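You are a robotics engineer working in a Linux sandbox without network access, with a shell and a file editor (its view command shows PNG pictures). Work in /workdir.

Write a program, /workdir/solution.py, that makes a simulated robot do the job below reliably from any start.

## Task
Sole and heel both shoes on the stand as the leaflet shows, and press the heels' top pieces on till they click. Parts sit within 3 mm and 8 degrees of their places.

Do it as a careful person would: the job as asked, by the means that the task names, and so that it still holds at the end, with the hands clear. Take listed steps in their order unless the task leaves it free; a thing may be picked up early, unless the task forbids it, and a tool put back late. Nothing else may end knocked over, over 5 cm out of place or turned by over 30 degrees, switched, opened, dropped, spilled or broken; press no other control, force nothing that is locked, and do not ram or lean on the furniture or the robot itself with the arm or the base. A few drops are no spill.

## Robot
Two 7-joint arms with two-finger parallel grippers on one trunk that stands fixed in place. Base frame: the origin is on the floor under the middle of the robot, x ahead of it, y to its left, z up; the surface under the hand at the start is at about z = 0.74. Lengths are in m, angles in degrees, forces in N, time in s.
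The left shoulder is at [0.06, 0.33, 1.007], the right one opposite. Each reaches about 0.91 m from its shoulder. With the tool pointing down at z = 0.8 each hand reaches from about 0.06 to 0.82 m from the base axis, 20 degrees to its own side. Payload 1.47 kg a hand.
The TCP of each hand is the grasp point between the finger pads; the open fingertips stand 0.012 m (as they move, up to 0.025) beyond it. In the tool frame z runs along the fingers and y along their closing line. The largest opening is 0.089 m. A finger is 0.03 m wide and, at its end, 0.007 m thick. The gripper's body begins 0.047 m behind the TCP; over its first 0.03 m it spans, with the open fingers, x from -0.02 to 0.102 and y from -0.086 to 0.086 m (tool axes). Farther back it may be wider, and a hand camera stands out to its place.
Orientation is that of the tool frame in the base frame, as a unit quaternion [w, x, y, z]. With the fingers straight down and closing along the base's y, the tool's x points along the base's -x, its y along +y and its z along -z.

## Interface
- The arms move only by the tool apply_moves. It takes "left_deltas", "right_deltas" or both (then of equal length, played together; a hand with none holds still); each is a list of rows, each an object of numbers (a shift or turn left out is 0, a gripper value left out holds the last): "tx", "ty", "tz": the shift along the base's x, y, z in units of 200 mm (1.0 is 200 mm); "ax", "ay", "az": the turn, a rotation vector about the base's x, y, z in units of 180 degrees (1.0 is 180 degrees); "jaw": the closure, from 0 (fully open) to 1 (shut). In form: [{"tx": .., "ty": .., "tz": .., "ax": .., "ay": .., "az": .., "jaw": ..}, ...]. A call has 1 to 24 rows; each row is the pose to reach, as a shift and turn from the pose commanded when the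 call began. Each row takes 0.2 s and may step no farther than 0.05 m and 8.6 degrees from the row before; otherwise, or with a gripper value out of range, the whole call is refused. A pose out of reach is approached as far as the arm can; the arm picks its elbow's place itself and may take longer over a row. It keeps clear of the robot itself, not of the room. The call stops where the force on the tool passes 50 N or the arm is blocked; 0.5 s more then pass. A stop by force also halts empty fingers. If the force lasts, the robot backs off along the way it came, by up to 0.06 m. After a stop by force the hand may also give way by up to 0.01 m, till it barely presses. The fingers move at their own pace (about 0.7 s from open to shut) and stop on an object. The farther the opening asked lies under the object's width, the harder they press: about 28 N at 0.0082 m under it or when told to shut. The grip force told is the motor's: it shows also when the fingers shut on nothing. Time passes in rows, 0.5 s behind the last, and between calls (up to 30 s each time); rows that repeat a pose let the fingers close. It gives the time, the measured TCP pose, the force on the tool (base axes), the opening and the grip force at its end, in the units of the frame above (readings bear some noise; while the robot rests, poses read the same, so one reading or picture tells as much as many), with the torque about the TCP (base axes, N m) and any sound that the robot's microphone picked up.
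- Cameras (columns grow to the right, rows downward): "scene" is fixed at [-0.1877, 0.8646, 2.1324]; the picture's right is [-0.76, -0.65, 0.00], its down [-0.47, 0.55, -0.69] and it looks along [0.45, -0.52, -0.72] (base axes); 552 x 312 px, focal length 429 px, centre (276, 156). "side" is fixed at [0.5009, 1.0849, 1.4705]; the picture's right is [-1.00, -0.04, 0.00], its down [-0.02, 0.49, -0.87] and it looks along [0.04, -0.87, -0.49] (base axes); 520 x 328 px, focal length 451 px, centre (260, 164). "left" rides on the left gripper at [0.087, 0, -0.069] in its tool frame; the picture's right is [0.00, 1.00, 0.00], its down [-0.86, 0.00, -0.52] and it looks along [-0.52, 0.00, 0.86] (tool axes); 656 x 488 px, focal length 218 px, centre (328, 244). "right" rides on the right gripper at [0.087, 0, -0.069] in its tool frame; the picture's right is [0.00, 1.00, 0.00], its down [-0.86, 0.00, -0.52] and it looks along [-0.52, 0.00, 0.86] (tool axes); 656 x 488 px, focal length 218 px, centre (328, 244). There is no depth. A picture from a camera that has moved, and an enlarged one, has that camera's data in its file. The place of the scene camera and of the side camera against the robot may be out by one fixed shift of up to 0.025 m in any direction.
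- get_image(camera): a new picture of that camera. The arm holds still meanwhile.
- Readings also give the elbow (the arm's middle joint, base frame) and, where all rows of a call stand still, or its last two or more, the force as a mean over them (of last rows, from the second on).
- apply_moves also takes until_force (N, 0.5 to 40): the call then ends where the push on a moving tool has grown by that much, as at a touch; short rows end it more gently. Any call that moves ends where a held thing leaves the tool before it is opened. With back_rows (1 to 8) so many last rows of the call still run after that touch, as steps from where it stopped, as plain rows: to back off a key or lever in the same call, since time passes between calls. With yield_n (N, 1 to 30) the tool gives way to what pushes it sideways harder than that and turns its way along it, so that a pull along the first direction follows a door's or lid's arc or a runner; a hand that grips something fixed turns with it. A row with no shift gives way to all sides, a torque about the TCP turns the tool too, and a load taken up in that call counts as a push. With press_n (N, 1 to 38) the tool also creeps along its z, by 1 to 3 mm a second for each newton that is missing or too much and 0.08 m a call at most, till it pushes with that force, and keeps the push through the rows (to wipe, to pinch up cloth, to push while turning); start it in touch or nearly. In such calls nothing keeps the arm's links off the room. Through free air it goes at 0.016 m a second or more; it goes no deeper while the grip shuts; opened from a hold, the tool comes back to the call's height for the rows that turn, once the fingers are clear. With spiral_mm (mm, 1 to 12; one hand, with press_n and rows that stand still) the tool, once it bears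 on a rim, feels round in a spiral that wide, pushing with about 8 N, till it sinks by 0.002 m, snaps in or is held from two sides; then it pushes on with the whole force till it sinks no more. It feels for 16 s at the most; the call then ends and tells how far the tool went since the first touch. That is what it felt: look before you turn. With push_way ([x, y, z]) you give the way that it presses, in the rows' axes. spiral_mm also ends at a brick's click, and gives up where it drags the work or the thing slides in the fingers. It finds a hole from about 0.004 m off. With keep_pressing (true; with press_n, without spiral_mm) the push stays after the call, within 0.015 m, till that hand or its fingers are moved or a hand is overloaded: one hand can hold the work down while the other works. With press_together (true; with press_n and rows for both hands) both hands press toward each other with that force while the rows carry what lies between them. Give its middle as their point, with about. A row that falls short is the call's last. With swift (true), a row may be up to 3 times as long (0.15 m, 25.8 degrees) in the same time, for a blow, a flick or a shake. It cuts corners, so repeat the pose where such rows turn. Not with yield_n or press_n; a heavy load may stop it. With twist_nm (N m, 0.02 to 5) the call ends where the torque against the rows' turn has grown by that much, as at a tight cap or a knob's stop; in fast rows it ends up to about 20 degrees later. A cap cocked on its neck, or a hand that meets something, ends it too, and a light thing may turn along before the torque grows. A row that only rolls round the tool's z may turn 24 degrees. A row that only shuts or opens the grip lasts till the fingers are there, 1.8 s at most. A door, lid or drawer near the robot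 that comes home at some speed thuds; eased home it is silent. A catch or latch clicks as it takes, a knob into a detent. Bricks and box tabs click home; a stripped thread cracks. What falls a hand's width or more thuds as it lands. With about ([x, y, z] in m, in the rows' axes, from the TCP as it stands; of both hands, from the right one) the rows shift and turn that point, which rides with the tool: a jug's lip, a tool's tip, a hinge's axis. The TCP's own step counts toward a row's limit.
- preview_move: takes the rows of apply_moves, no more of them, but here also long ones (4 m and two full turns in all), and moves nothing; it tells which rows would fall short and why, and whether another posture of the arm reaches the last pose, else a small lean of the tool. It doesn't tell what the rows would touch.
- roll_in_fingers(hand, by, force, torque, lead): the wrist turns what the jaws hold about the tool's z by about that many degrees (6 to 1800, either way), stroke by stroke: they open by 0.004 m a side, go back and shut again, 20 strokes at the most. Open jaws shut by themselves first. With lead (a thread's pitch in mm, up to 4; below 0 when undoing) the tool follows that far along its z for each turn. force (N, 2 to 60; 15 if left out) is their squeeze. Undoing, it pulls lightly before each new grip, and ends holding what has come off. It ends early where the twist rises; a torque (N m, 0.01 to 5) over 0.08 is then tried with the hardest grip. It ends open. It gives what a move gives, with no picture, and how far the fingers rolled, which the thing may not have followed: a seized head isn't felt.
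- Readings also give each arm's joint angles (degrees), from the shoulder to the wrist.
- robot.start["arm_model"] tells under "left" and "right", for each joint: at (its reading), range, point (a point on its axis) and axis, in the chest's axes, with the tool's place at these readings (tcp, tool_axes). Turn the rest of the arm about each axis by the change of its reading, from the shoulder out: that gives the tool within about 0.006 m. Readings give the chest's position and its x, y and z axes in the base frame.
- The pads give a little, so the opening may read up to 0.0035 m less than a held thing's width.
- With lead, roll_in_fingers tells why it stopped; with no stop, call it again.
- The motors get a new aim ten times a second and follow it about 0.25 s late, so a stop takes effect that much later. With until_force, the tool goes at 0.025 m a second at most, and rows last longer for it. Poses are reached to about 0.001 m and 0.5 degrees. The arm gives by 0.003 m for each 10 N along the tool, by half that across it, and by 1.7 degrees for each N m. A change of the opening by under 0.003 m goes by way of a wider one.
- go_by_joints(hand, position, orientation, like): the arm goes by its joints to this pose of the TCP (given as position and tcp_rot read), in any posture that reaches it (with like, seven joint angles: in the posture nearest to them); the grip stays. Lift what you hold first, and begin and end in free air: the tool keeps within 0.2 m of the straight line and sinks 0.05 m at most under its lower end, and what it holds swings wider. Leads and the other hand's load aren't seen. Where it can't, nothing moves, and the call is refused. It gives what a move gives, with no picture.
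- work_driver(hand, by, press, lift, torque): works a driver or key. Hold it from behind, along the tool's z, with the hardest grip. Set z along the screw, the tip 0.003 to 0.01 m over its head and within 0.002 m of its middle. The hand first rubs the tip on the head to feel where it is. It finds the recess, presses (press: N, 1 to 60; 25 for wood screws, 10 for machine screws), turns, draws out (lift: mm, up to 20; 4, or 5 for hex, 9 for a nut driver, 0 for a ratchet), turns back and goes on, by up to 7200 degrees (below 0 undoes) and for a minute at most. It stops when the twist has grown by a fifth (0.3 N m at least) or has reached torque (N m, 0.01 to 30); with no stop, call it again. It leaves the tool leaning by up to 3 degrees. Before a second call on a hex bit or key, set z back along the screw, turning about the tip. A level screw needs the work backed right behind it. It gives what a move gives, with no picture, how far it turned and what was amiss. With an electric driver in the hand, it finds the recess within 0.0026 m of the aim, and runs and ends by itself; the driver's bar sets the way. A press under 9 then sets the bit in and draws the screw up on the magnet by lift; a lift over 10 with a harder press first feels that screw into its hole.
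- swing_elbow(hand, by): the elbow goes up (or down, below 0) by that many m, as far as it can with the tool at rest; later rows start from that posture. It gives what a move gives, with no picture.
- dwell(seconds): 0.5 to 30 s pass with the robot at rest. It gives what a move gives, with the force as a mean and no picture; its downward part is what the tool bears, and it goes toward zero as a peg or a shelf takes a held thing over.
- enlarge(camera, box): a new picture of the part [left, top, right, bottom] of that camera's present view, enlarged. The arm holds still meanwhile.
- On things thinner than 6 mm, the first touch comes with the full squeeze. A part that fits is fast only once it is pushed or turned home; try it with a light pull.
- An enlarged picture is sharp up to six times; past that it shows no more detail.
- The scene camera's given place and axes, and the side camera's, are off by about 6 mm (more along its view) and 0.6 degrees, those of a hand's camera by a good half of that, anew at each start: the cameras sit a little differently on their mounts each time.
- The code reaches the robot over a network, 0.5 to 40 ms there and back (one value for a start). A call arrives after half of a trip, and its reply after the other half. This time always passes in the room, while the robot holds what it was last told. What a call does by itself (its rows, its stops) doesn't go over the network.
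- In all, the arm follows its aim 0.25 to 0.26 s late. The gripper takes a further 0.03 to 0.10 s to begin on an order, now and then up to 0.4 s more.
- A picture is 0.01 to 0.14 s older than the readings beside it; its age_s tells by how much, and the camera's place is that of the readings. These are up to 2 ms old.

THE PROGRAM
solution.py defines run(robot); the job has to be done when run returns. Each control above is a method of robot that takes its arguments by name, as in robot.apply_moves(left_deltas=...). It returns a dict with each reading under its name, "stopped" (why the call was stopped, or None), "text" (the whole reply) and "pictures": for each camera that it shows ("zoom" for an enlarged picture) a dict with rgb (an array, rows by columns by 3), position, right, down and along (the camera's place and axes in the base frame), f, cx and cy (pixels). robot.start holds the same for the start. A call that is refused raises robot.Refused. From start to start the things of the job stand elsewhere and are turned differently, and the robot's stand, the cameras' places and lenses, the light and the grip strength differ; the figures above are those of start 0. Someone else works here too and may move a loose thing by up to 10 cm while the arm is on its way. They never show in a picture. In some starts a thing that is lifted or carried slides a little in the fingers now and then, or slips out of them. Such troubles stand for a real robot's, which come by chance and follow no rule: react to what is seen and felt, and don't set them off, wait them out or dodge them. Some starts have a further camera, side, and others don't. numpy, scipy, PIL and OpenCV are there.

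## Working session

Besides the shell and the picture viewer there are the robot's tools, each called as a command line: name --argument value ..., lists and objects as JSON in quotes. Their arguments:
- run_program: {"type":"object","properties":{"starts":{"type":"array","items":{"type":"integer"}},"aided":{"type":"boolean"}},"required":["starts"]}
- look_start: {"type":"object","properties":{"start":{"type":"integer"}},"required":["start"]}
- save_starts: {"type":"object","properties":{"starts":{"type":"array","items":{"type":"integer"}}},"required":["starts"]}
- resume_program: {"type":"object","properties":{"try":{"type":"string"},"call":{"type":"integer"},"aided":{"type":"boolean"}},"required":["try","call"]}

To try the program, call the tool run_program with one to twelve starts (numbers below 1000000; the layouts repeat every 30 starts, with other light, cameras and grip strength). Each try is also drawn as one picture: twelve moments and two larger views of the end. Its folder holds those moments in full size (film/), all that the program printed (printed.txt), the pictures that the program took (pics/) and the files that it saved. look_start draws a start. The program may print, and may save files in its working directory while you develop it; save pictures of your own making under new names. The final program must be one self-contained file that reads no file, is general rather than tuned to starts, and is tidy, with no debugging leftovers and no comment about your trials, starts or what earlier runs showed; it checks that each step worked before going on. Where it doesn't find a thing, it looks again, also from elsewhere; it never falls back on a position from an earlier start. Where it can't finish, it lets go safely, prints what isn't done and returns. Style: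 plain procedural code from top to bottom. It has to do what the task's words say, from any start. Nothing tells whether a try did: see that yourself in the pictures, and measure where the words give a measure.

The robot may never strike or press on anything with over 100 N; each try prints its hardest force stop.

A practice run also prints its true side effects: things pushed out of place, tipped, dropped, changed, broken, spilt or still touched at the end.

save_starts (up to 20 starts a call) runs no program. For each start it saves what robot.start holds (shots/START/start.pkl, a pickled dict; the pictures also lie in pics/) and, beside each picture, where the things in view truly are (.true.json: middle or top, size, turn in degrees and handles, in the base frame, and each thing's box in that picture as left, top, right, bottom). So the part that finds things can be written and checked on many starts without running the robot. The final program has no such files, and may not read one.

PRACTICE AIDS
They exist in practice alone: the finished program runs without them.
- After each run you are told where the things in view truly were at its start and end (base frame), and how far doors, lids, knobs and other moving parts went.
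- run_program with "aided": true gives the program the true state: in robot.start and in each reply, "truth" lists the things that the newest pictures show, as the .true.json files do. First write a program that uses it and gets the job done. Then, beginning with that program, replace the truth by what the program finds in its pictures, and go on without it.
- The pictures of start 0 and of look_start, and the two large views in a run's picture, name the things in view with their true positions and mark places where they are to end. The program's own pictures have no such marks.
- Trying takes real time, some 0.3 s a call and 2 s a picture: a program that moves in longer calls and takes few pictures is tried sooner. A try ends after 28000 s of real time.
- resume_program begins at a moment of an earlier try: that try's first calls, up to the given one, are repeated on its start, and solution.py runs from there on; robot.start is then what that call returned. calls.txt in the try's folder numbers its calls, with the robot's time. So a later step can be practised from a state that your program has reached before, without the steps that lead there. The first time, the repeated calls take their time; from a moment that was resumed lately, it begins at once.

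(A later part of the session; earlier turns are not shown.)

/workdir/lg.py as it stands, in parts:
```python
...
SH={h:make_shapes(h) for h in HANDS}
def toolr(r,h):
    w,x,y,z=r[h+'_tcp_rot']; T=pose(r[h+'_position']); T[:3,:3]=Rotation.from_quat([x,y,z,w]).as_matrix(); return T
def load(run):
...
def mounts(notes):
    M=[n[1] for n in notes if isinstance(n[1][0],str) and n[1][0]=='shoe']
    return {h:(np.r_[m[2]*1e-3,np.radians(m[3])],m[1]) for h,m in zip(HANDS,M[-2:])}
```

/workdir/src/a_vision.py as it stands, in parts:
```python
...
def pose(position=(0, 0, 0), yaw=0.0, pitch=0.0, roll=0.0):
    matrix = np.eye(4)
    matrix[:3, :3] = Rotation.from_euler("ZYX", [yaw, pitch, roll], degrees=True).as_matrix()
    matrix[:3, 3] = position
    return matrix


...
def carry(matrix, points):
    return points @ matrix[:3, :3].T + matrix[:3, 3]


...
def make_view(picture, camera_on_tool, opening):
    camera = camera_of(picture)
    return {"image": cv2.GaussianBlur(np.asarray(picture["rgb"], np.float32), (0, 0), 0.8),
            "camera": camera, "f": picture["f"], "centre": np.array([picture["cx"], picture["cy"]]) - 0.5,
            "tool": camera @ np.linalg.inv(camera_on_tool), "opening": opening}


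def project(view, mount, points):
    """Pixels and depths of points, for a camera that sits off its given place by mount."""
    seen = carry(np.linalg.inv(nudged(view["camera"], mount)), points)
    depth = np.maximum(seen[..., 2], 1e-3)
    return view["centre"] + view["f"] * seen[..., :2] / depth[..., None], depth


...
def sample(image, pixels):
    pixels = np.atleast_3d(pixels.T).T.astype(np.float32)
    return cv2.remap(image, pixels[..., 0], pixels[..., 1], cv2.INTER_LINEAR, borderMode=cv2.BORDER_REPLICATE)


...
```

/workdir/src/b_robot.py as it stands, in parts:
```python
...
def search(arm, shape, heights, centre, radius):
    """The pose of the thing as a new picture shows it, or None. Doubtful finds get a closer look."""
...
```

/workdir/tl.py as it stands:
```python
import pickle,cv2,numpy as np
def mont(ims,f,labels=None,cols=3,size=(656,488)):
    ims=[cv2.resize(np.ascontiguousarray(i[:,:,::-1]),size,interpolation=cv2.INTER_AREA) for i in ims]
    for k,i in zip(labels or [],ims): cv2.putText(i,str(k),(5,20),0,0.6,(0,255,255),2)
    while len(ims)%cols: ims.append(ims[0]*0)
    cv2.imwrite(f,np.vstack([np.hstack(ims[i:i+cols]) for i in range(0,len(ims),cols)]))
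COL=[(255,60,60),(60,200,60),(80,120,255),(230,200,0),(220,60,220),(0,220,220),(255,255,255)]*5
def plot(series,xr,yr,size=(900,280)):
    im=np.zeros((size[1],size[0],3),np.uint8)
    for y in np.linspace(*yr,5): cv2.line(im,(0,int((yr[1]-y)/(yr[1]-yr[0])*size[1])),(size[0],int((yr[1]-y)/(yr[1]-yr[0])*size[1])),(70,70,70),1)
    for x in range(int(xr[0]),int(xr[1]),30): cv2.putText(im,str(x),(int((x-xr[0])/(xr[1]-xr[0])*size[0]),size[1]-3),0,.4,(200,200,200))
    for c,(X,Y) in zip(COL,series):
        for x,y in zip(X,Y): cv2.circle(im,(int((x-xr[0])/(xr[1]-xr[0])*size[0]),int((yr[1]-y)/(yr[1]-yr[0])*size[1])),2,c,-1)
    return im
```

View /workdir/v/a.png

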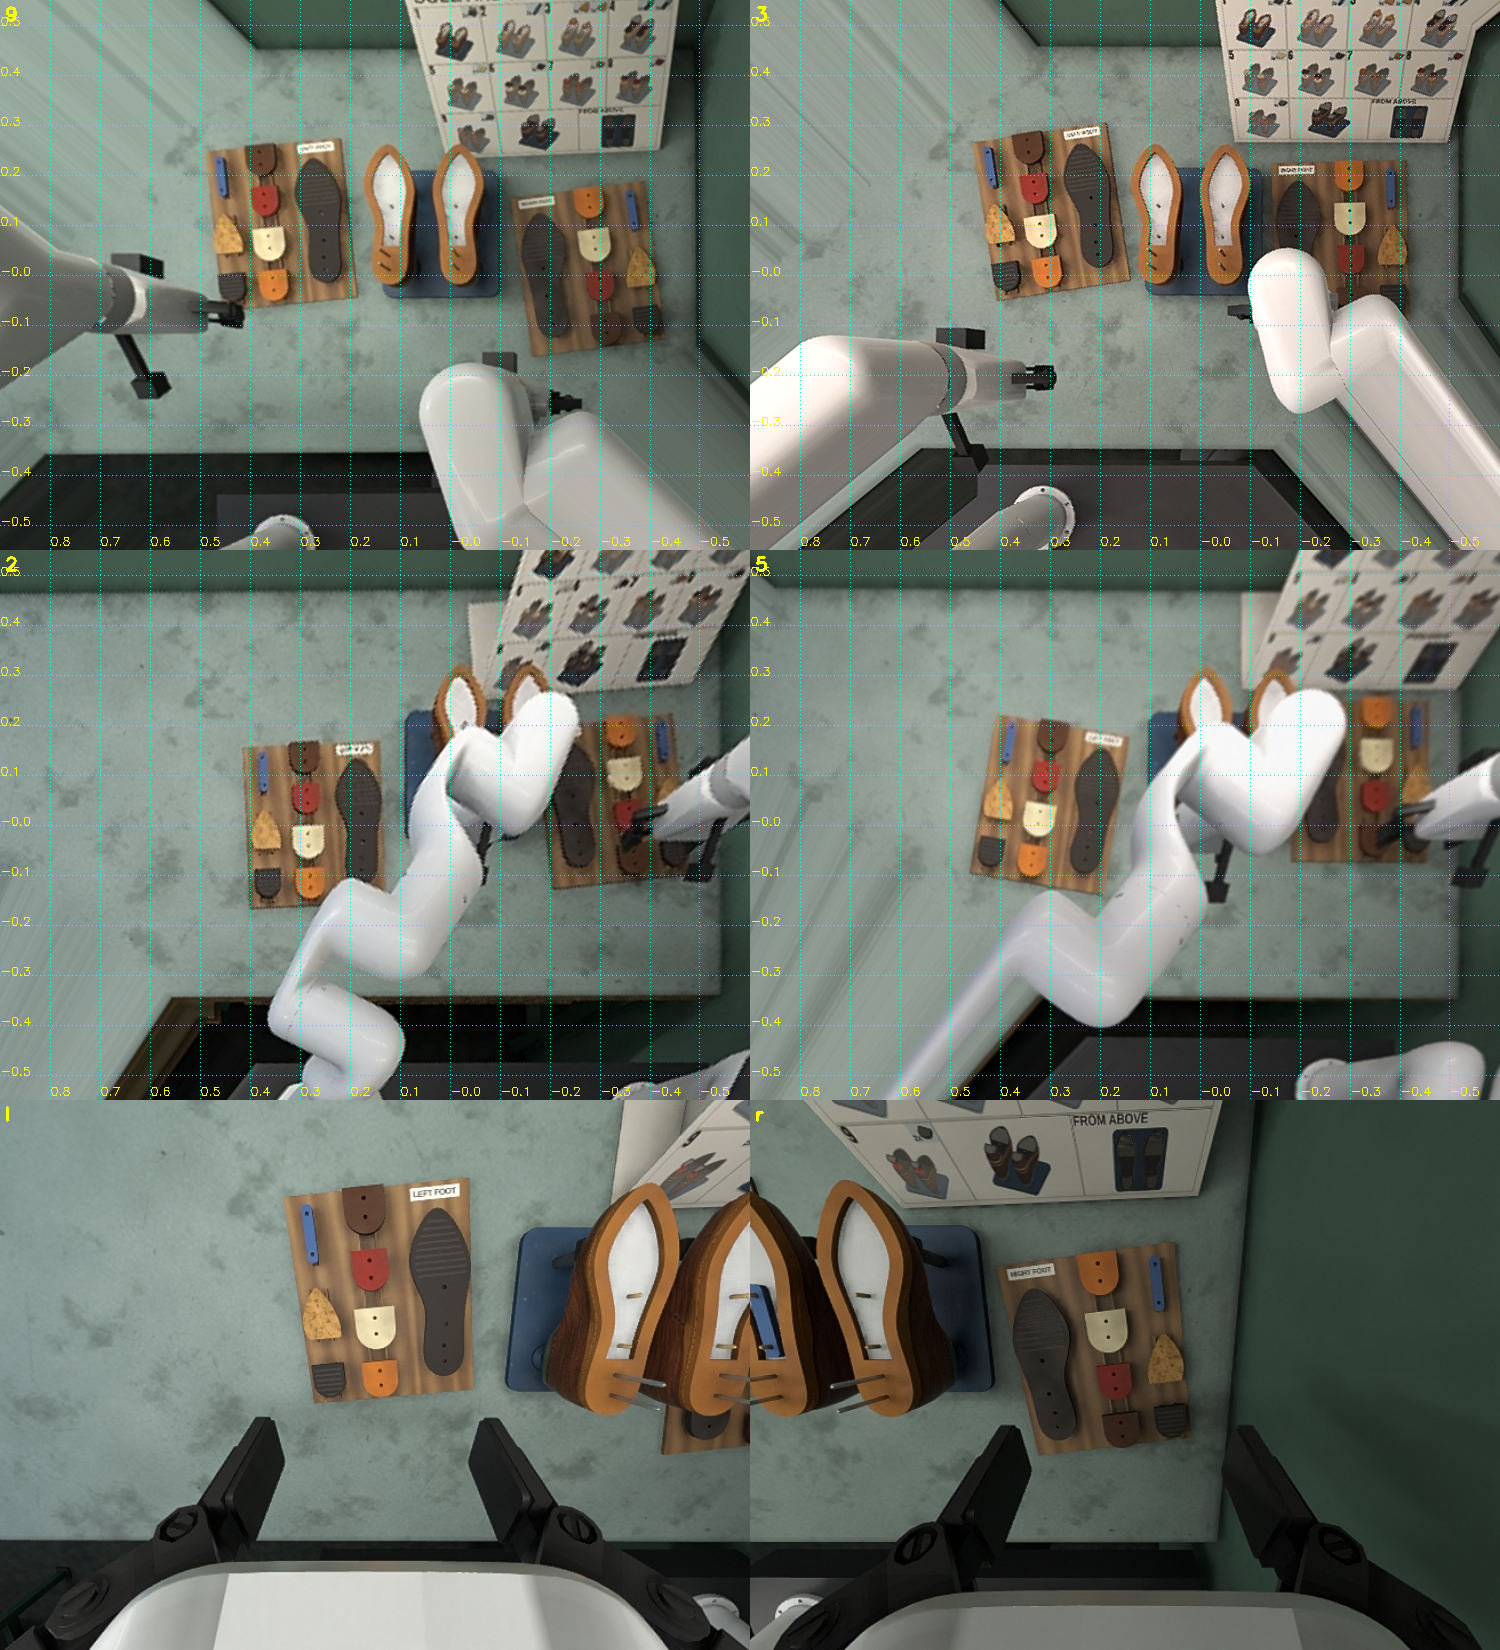

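```bash
cd /workdir; cat > t24.py <<'E'
import re,glob,sys,numpy as np
for f in sorted(glob.glob('runs/%s_*/%s'%(sys.argv[1],sys.argv[2] if len(sys.argv)>2 else 'printed.txt'))):
    part=''
    for l in open(f):
        if '=====' in l: part=l.split('=====')[1].strip()
        m=re.search(r'in hand (\[.*?\]) (\[.*?\]) (\S+)',l)
        if m:
            a,b,s=eval(m[1]),eval(m[2]),float(m[3])
            if max(map(abs,a))>1.5 or max(map(abs,b))>2 or s<0.75: print(f[5:17],part,l.strip()[:110])
        if 'settle' in l and 'True' in l and 'top' not in part: print(f[5:17],part,l.strip()[:110])
        m=re.search(r'measure .*\] (\S+)$',l)
        if m and float(m[1])<0.75: print('   ',f[5:17],part,l.strip()[:110])
E
python3 t24.py 019
cat > t25.py <<'E'
from lg import *
ims=[];lab=[]
for d,ns in (('019_start2',(400,403,405,435)),('019_start5',(410,413,416)),('019_start3',(353,356))):
    views,notes,calls=load(d)
    for n in ns: ims.append(np.clip(views[n]['rgb']*1.6,0,255).astype(np.uint8)); lab.append((d,n))
mont(ims,'v/a.png',lab,3,(560,416))
E
python3 t25.py
```

```text
    019_start1/p left outsole #164 263s measure [642.5 71.9 878.6 | -4.1 0.0 -0.0] 0.7281
019_start1/p right outsole #180 289s in hand [-1.08, 1.57, 0.22] [-0.3, -0.05, -0.3] 0.8083 0.0607 [640.6 -39.7 944.2 | 3.9 -0.2 -0.4]
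019_start1/p right brown lift #278 446s in hand [-0.45, 0.32, -1.11] [-0.26, -2.22, 0.02] 0.9787 0.0576 [591.4 -43.6 942.4 | 0.3 -2.4 -0.1]
019_start1/p right top piece #424 674s in hand [-0.21, 0.25, 0.92] [2.16, -0.1, 0.14] 0.9655 0.0498 [591.2 -44.1 946.2 | 0.5 -0.3 1.8]
019_start10/ right shank #78 135s in hand [0.24, 1.59, 0.15] [-0.13, -0.21, -0.19] 0.9324 0.0149 [612.1 -89.2 898.6 | -0.4 -0.2 -0.0]
019_start10/ left cork filler #101 171s in hand [1.94, 0.98, 0.81] [0.2, -1.99, -3.51] 0.9818 0.0547 [676.0 26.4 892.3 | 8.3 -1.9 0.2]
    019_start10/ right orange lift #342 548s measure [744.7 -403.2 757.8 | 24.3 7.0 15.4] 0.6329
019_start10/ left top piece #435 699s in hand [0.15, 1.02, 0.9] [2.03, -0.06, 0.11] 0.9886 0.0503 [542.6 26.1 946.4 | -0.0 -0.1 2.1]
    019_start10/ right top piece #455 734s measure [445.3 -443.0 753.1 | -96.2 0.0 0.0] 0.4032
019_start2/p left cork filler #103 169s in hand [-0.01, -0.06, 1.56] [2.77, -2.68, -0.49] 0.9828 0.0547 [774.2 77.0 893.7 | 11.5 -2.8 2.7]
019_start2/p right cork filler #126 202s in hand [-0.15, 0.09, 1.06] [3.15, -0.9, -0.15] 0.9583 0.0546 [774.5 -45.1 893.0 | -12.1 -1.1 3.3]
019_start2/p right outsole #174 278s in hand [0.76, 0.4, 0.56] [2.12, -0.15, 0.0] 0.8675 0.0598 [694.0 -39.9 944.8 | 4.2 -0.4 2.2]
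    019_start2/p right outsole #183 293s measure [692.4 -40.3 878.9 | 3.9 0.0 0.0] 0.7436
019_start2/p right cream lift #222 357s in hand [0.28, 1.98, 0.49] [-0.45, 0.32, -0.26] 0.9917 0.0599 [643.1 -42.3 945.9 | -0.3 0.2 -0.4]
019_start2/p right brown lift #278 447s in hand [-0.95, 0.17, -1.22] [0.1, -3.08, -0.08] 1 0.0574 [641.8 -44.4 943.3 | -0.0 -3.1 0.1]
    019_start2/p right red lift #363 577s measure [640.0 -296.3 762.7 | 5.9 -0.0 0.0] 0.7451
    019_start2/p left top piece #435 677s measure [552.5 368.5 746.6 | 20.8 0.0 0.0] 0.6613
    019_start2/p right top piece #451 703s measure [560.5 -379.9 746.8 | -85.4 -0.4 7.8] 0.629
    019_start2/p right top piece #453 706s measure [560.2 -373.3 741.7 | -84.7 0.0 -0.0] 0.4919
019_start3/p left outsole #149 234s in hand [0.27, 0.52, -0.62] [-1.72, 2.56, 0.02] 0.8095 0.0592 [591.5 72.7 943.4 | -3.8 2.3 -1.7]
019_start3/p left outsole #154 244s in hand [0.13, -0.2, -0.9] [0.17, 4.37, 0.21] 0.75 0.0592 [592.1 71.8 943.8 | -3.6 4.2 -0.0]
019_start3/p left outsole #156 247s in hand [0.07, 0.19, 0.2] [-0.36, 0.01, -0.02] 0.7386 0.0592 [592.0 71.5 945.0 | -3.9 0.3 -0.5]
    019_start3/p left cream lift #195 316s measure [625.5 330.3 762.9 | 9.1 0.0 -0.0] 0.744
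    019_start3/p right cream lift #219 354s measure [653.3 -271.2 762.7 | 1.5 -0.0 -0.0] 0.7321
019_start3/p right brown lift #299 481s in hand [-0.2, -0.37, -1.05] [-0.29, -2.37, -0.29] 1 0.0573 [541.4 -44.9 944.4 | -0.3 -2.5 -0.2]
    019_start3/p right orange lift #337 539s measure [735.2 -269.1 762.9 | 1.5 -0.0 -0.0] 0.7278
    019_start3/p right orange lift #353 564s measure [771.4 -259.8 757.4 | -23.5 13.7 -8.9] 0.6076
019_start5/p left cork filler #101 167s in hand [0.13, 0.72, 0.67] [1.23, -2.18, -0.15] 0.9915 0.0547 [723.9 -22.9 892.8 | 11.9 -2.2 0.9]
    019_start5/p right outsole #213 337s measure [641.6 -140.0 879.1 | 3.9 0.0 0.0] 0.7441
019_start5/p left cream lift #228 361s in hand [-0.91, 0.37, -2.77] [-0.54, -5.86, -0.36] 1 0.0599 [591.2 -23.8 942.1 | -0.3 -5.8 -0.5]
    019_start5/p right cream lift #244 386s measure [715.9 -405.1 762.7 | 0.2 -0.0 -0.0] 0.7262
    019_start5/p left brown lift #268 425s measure [748.3 221.7 763.3 | -9.1 -0.0 -0.0] 0.7423
    019_start5/p right orange lift #340 536s measure [798.2 -404.9 762.8 | 0.1 -0.0 -0.0] 0.7405
    019_start5/p left red lift #364 574s measure [667.2 234.8 762.6 | -9.4 -0.0 0.0] 0.7386
    019_start5/p left top piece #413 651s measure [511.8 335.3 745.6 | 80.5 4.0 -7.8] 0.5081
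019_start7/p left cork filler #105 176s in hand [0.61, -0.62, 0.98] [-2.29, -0.3, 0.13] 0.9913 0.0548 [725.1 74.9 893.7 | 11.9 -0.4 -2.3]
    019_start7/p left red lift #339 547s measure [674.1 341.6 762.1 | 13.5 -0.0 -0.0] 0.732
019_start7/p left top piece #394 633s in hand [-0.62, -1.01, 0.95] [-2.29, -0.04, -1.0] 1 0.0506 [591.8 74.5 946.0 | -1.4 -0.2 -2.3]
019_start8/p left cork filler #101 168s in hand [0.33, 0.99, 1.45] [2.64, -1.92, -0.43] 0.9478 0.0548 [674.3 78.0 893.8 | 11.5 -1.8 2.7]
019_start8/p right cork filler #124 202s in hand [0.69, 0.34, 0.97] [2.74, -0.49, -0.77] 0.9667 0.0548 [675.8 -44.8 893.2 | -12.8 -0.6 2.8]
    019_start8/p left cream lift #187 302s measure [667.4 330.3 762.7 | 0.8 0.0 -0.0] 0.7321
    019_start8/p right cream lift #211 340s measure [629.0 -285.2 762.6 | 10.7 -0.0 -0.0] 0.744
    019_start9/p left cream lift #199 318s measure [658.8 345.6 762.3 | 5.7 0.0 -0.0] 0.7381
    019_start9/p right cream lift #223 357s measure [654.3 -286.7 762.7 | 7.5 0.0 -0.0] 0.7381
    019_start9/p right orange lift #319 511s measure [735.5 -276.2 762.8 | 7.4 -0.0 -0.0] 0.7405
```

View /workdir/v/a.png

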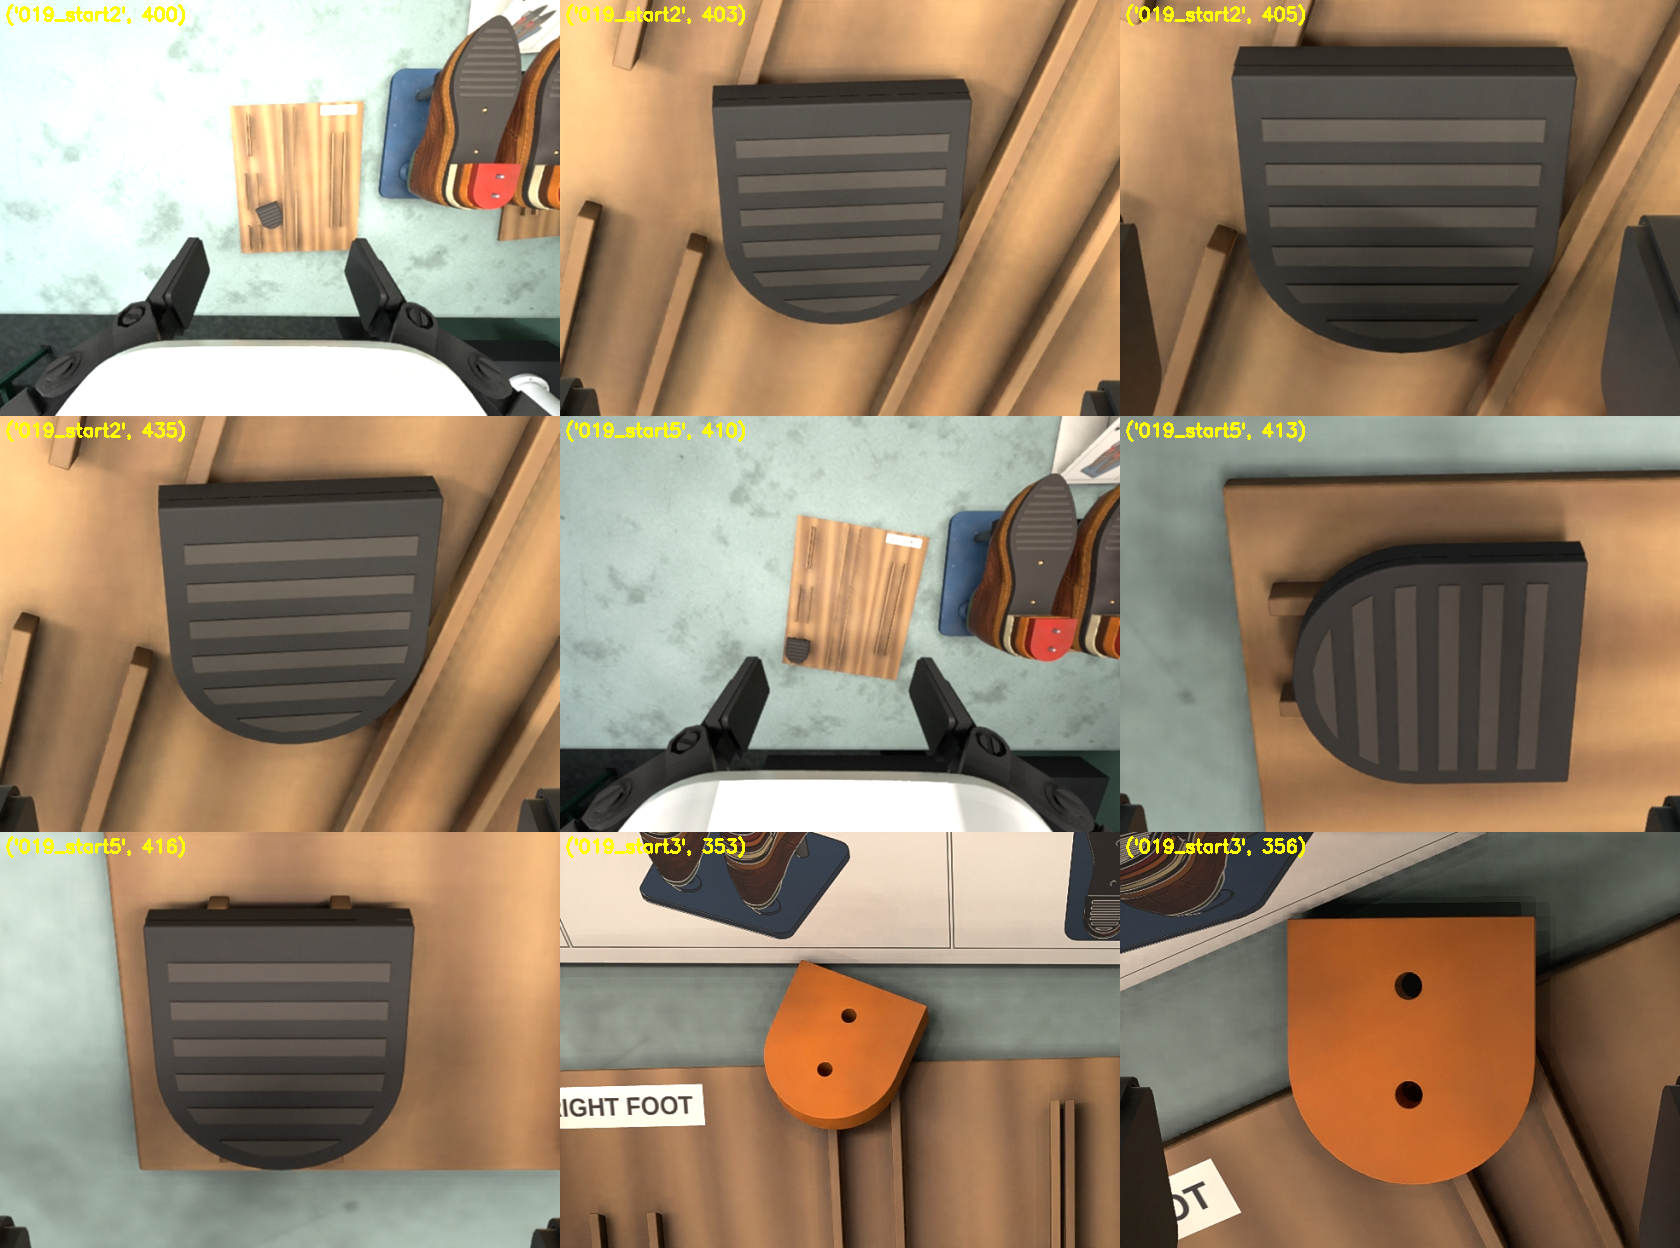

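```bash
cd /workdir; cat > t26.py <<'E'
from lg import *
import pickle,itertools
B=[((-0.015,-0.0525,-0.03),(0.015,0.0525,0.012)),((-0.02,-0.086,-0.077),(0.02,0.086,-0.047)),((-0.0375,-0.06,-0.16),(0.0375,0.06,-0.08)),((0.07,-0.02,-0.09),(0.104,0.02,-0.047)),((-0.075,-0.025,-0.16),(-0.0375,0.025,-0.11)),((-0.045,-0.045,-0.247),(0.045,0.045,-0.2469))]
ims=[]
for s,cam,h in ((9,'scene','left'),(9,'side','left'),(3,'side','left'),(24,'side','left'),(22,'side','left'),(10,'side','left')):
    st=pickle.load(open('shots/%d/start.pkl'%s,'rb')); p=st['pictures'][cam]
    v=make_view(p,np.eye(4),0.089); T=toolr(st,h)
    c,d=project(v,np.zeros(6),carry(T,np.array([[0,0,-0.11]]))); r=0.2*v['f']/d[0]; k=250/r
    A=np.array([[k,0,250-k*c[0,0]],[0,k,250-k*c[0,1]]])
    im=cv2.warpAffine(np.asarray(p['rgb']),A,(500,500),flags=cv2.INTER_CUBIC)
    for (a,b),col in zip(B,COL):
        P=np.array(list(itertools.product(*zip(a,b)))); uv=project(v,np.zeros(6),carry(T,P))[0]*k+A[:,2]
        for i in range(8):
            for j in (1,2,4):
                if not i&j: cv2.line(im,tuple(uv[i].astype(int)),tuple(uv[i|j].astype(int)),col,1)
    ims.append(im)
mont(ims,'v/a.png',None,3,(500,500))
E
python3 t26.py
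```

```text
(no output)
```

View /workdir/v/a.png

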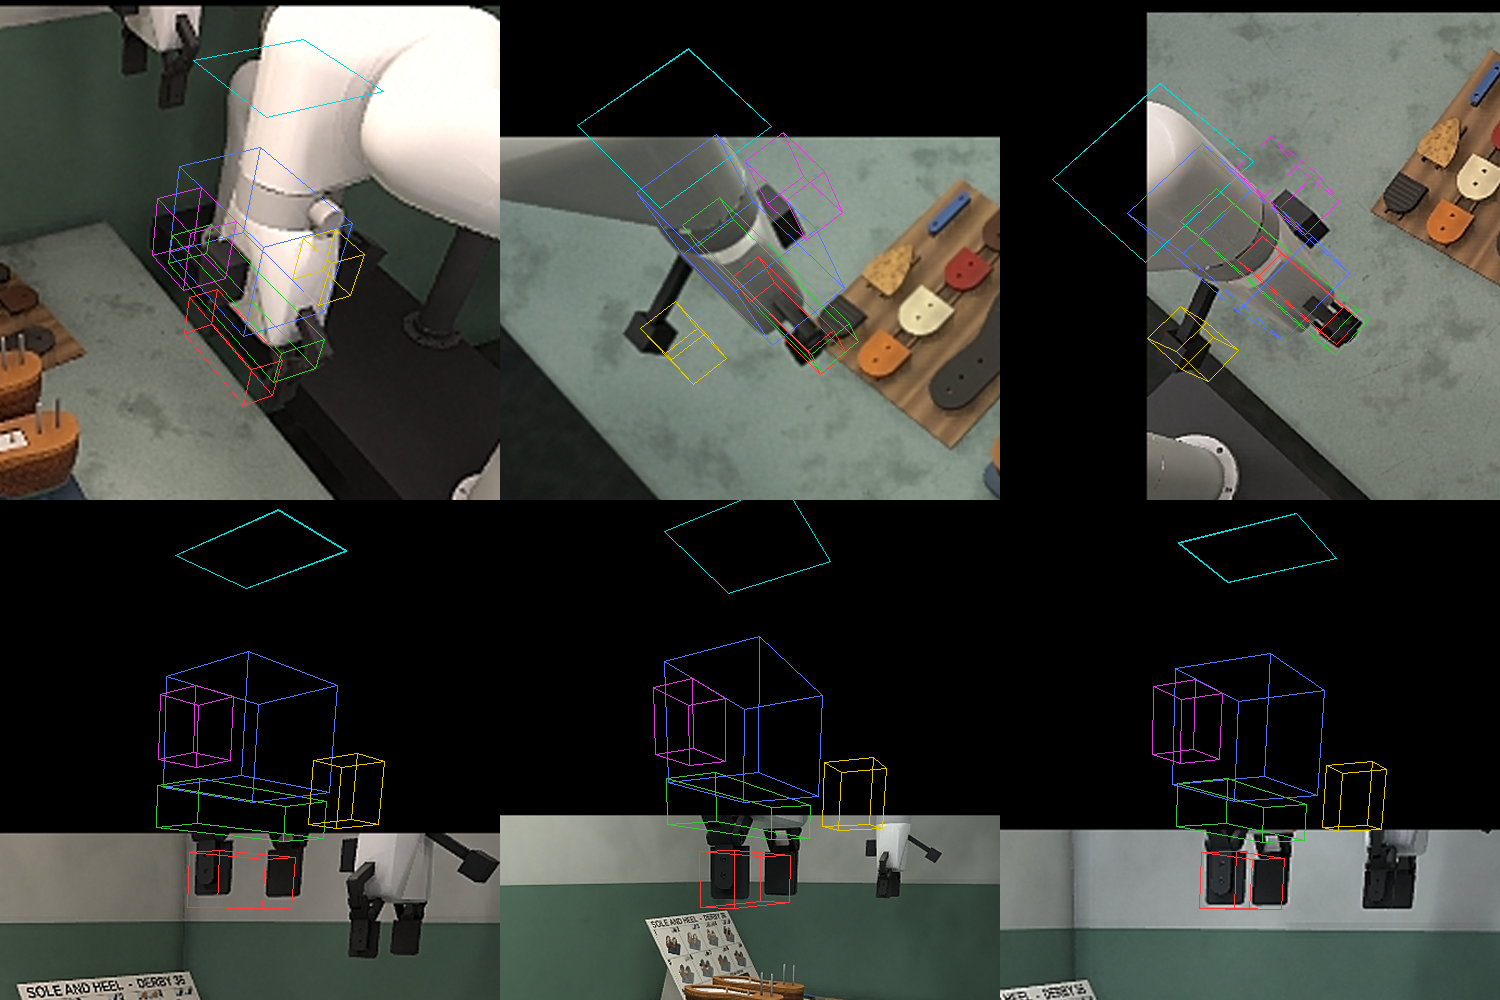

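```bash
cd /workdir; cp src/a_vision.py src/a_vision_v2.py.bak; cp src/b_robot.py src/b_robot_v2.py.bak; cp solution.py solution_v2.py.bak; cat > t27.py <<'E'
from lg import *
sh=SH['right']['cork filler']; rim=sh['rim']
for x in (-0.01,0,0.01,0.02):
  for yaw in range(-90,90,10):
    p=carry(np.linalg.inv(pose((x,0,0),yaw)),rim); n=p[np.abs(p[:,0])<0.015]
    a=n[np.argmax(n[:,1]-0.02*abs(n[:,0]))]; b=n[np.argmin(n[:,1]+0.02*abs(n[:,0]))]
    if abs(a[0]-b[0])<0.2*(a[1]-b[1]) and max(abs(a[0]),abs(b[0]))<0.0135: print(x,yaw,np.round(a[:2]*1e3),np.round(b[:2]*1e3),round((a[1]-b[1])*1e3))
# stripes
for d,ns in (('019_start2',(403,405)),('019_start5',(416,418))):
    views,notes,calls=load(d); M=mounts(notes)
    for n in ns:
        T=[q[1][1] for q in notes if q[0]==n and isinstance(q[1][0],str) and q[1][0]=='measure'][0]
        xs=np.arange(-0.03,0.025,0.001)
        P=np.c_[xs,np.full(len(xs),0.008),0*xs]
        print(np.round(sample(views[n]['image'],project(views[n],M['left'][0],carry(T,P))[0]).reshape(-1,3)[:,0]).astype(int).tolist())
E
python3 t27.py
```

```text
-0.01 0 [ 7. 27.] [ 10. -27.] 55
-0.01 10 [ 1. 27.] [ 12. -29.] 56
0 0 [-0. 27.] [  0. -27.] 55
0 10 [-7. 28.] [  2. -28.] 56
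0.01 -60 [13. 45.] [  9. -34.] 79
0.01 0 [-10.  27.] [ -8. -27.] 55
0.02 -70 [ 2. 37.] [ 11. -41.] 78
0.02 -60 [ 8. 36.] [  4. -42.] 79
[102, 65, 41, 41, 41, 54, 55, 50, 39, 40, 41, 41, 54, 54, 54, 52, 40, 42, 43, 45, 61, 62, 62, 62, 45, 48, 48, 48, 64, 66, 66, 67, 46, 49, 49, 48, 66, 67, 68, 69, 46, 52, 53, 54, 71, 75, 75, 75, 50, 57, 57, 58, 57, 57, 58]
[88, 51, 25, 24, 24, 32, 32, 26, 21, 24, 23, 25, 34, 34, 35, 31, 24, 27, 28, 27, 42, 42, 43, 44, 31, 34, 34, 36, 49, 51, 51, 54, 37, 40, 42, 45, 62, 62, 63, 64, 44, 48, 49, 49, 66, 69, 69, 71, 44, 53, 53, 54, 53, 54, 54]
[88, 61, 27, 28, 27, 35, 37, 34, 24, 27, 27, 27, 36, 37, 37, 36, 26, 31, 32, 31, 46, 47, 49, 50, 37, 41, 41, 42, 58, 59, 60, 62, 42, 48, 49, 51, 65, 70, 70, 70, 48, 54, 54, 54, 67, 71, 71, 71, 45, 53, 54, 53, 54, 53, 53]
[68, 45, 28, 27, 27, 35, 34, 28, 24, 26, 25, 25, 35, 34, 34, 32, 20, 23, 20, 22, 29, 28, 28, 29, 18, 21, 22, 23, 32, 33, 35, 34, 23, 31, 31, 31, 49, 50, 54, 55, 36, 44, 46, 47, 62, 65, 66, 68, 41, 52, 51, 53, 53, 53, 53]
```

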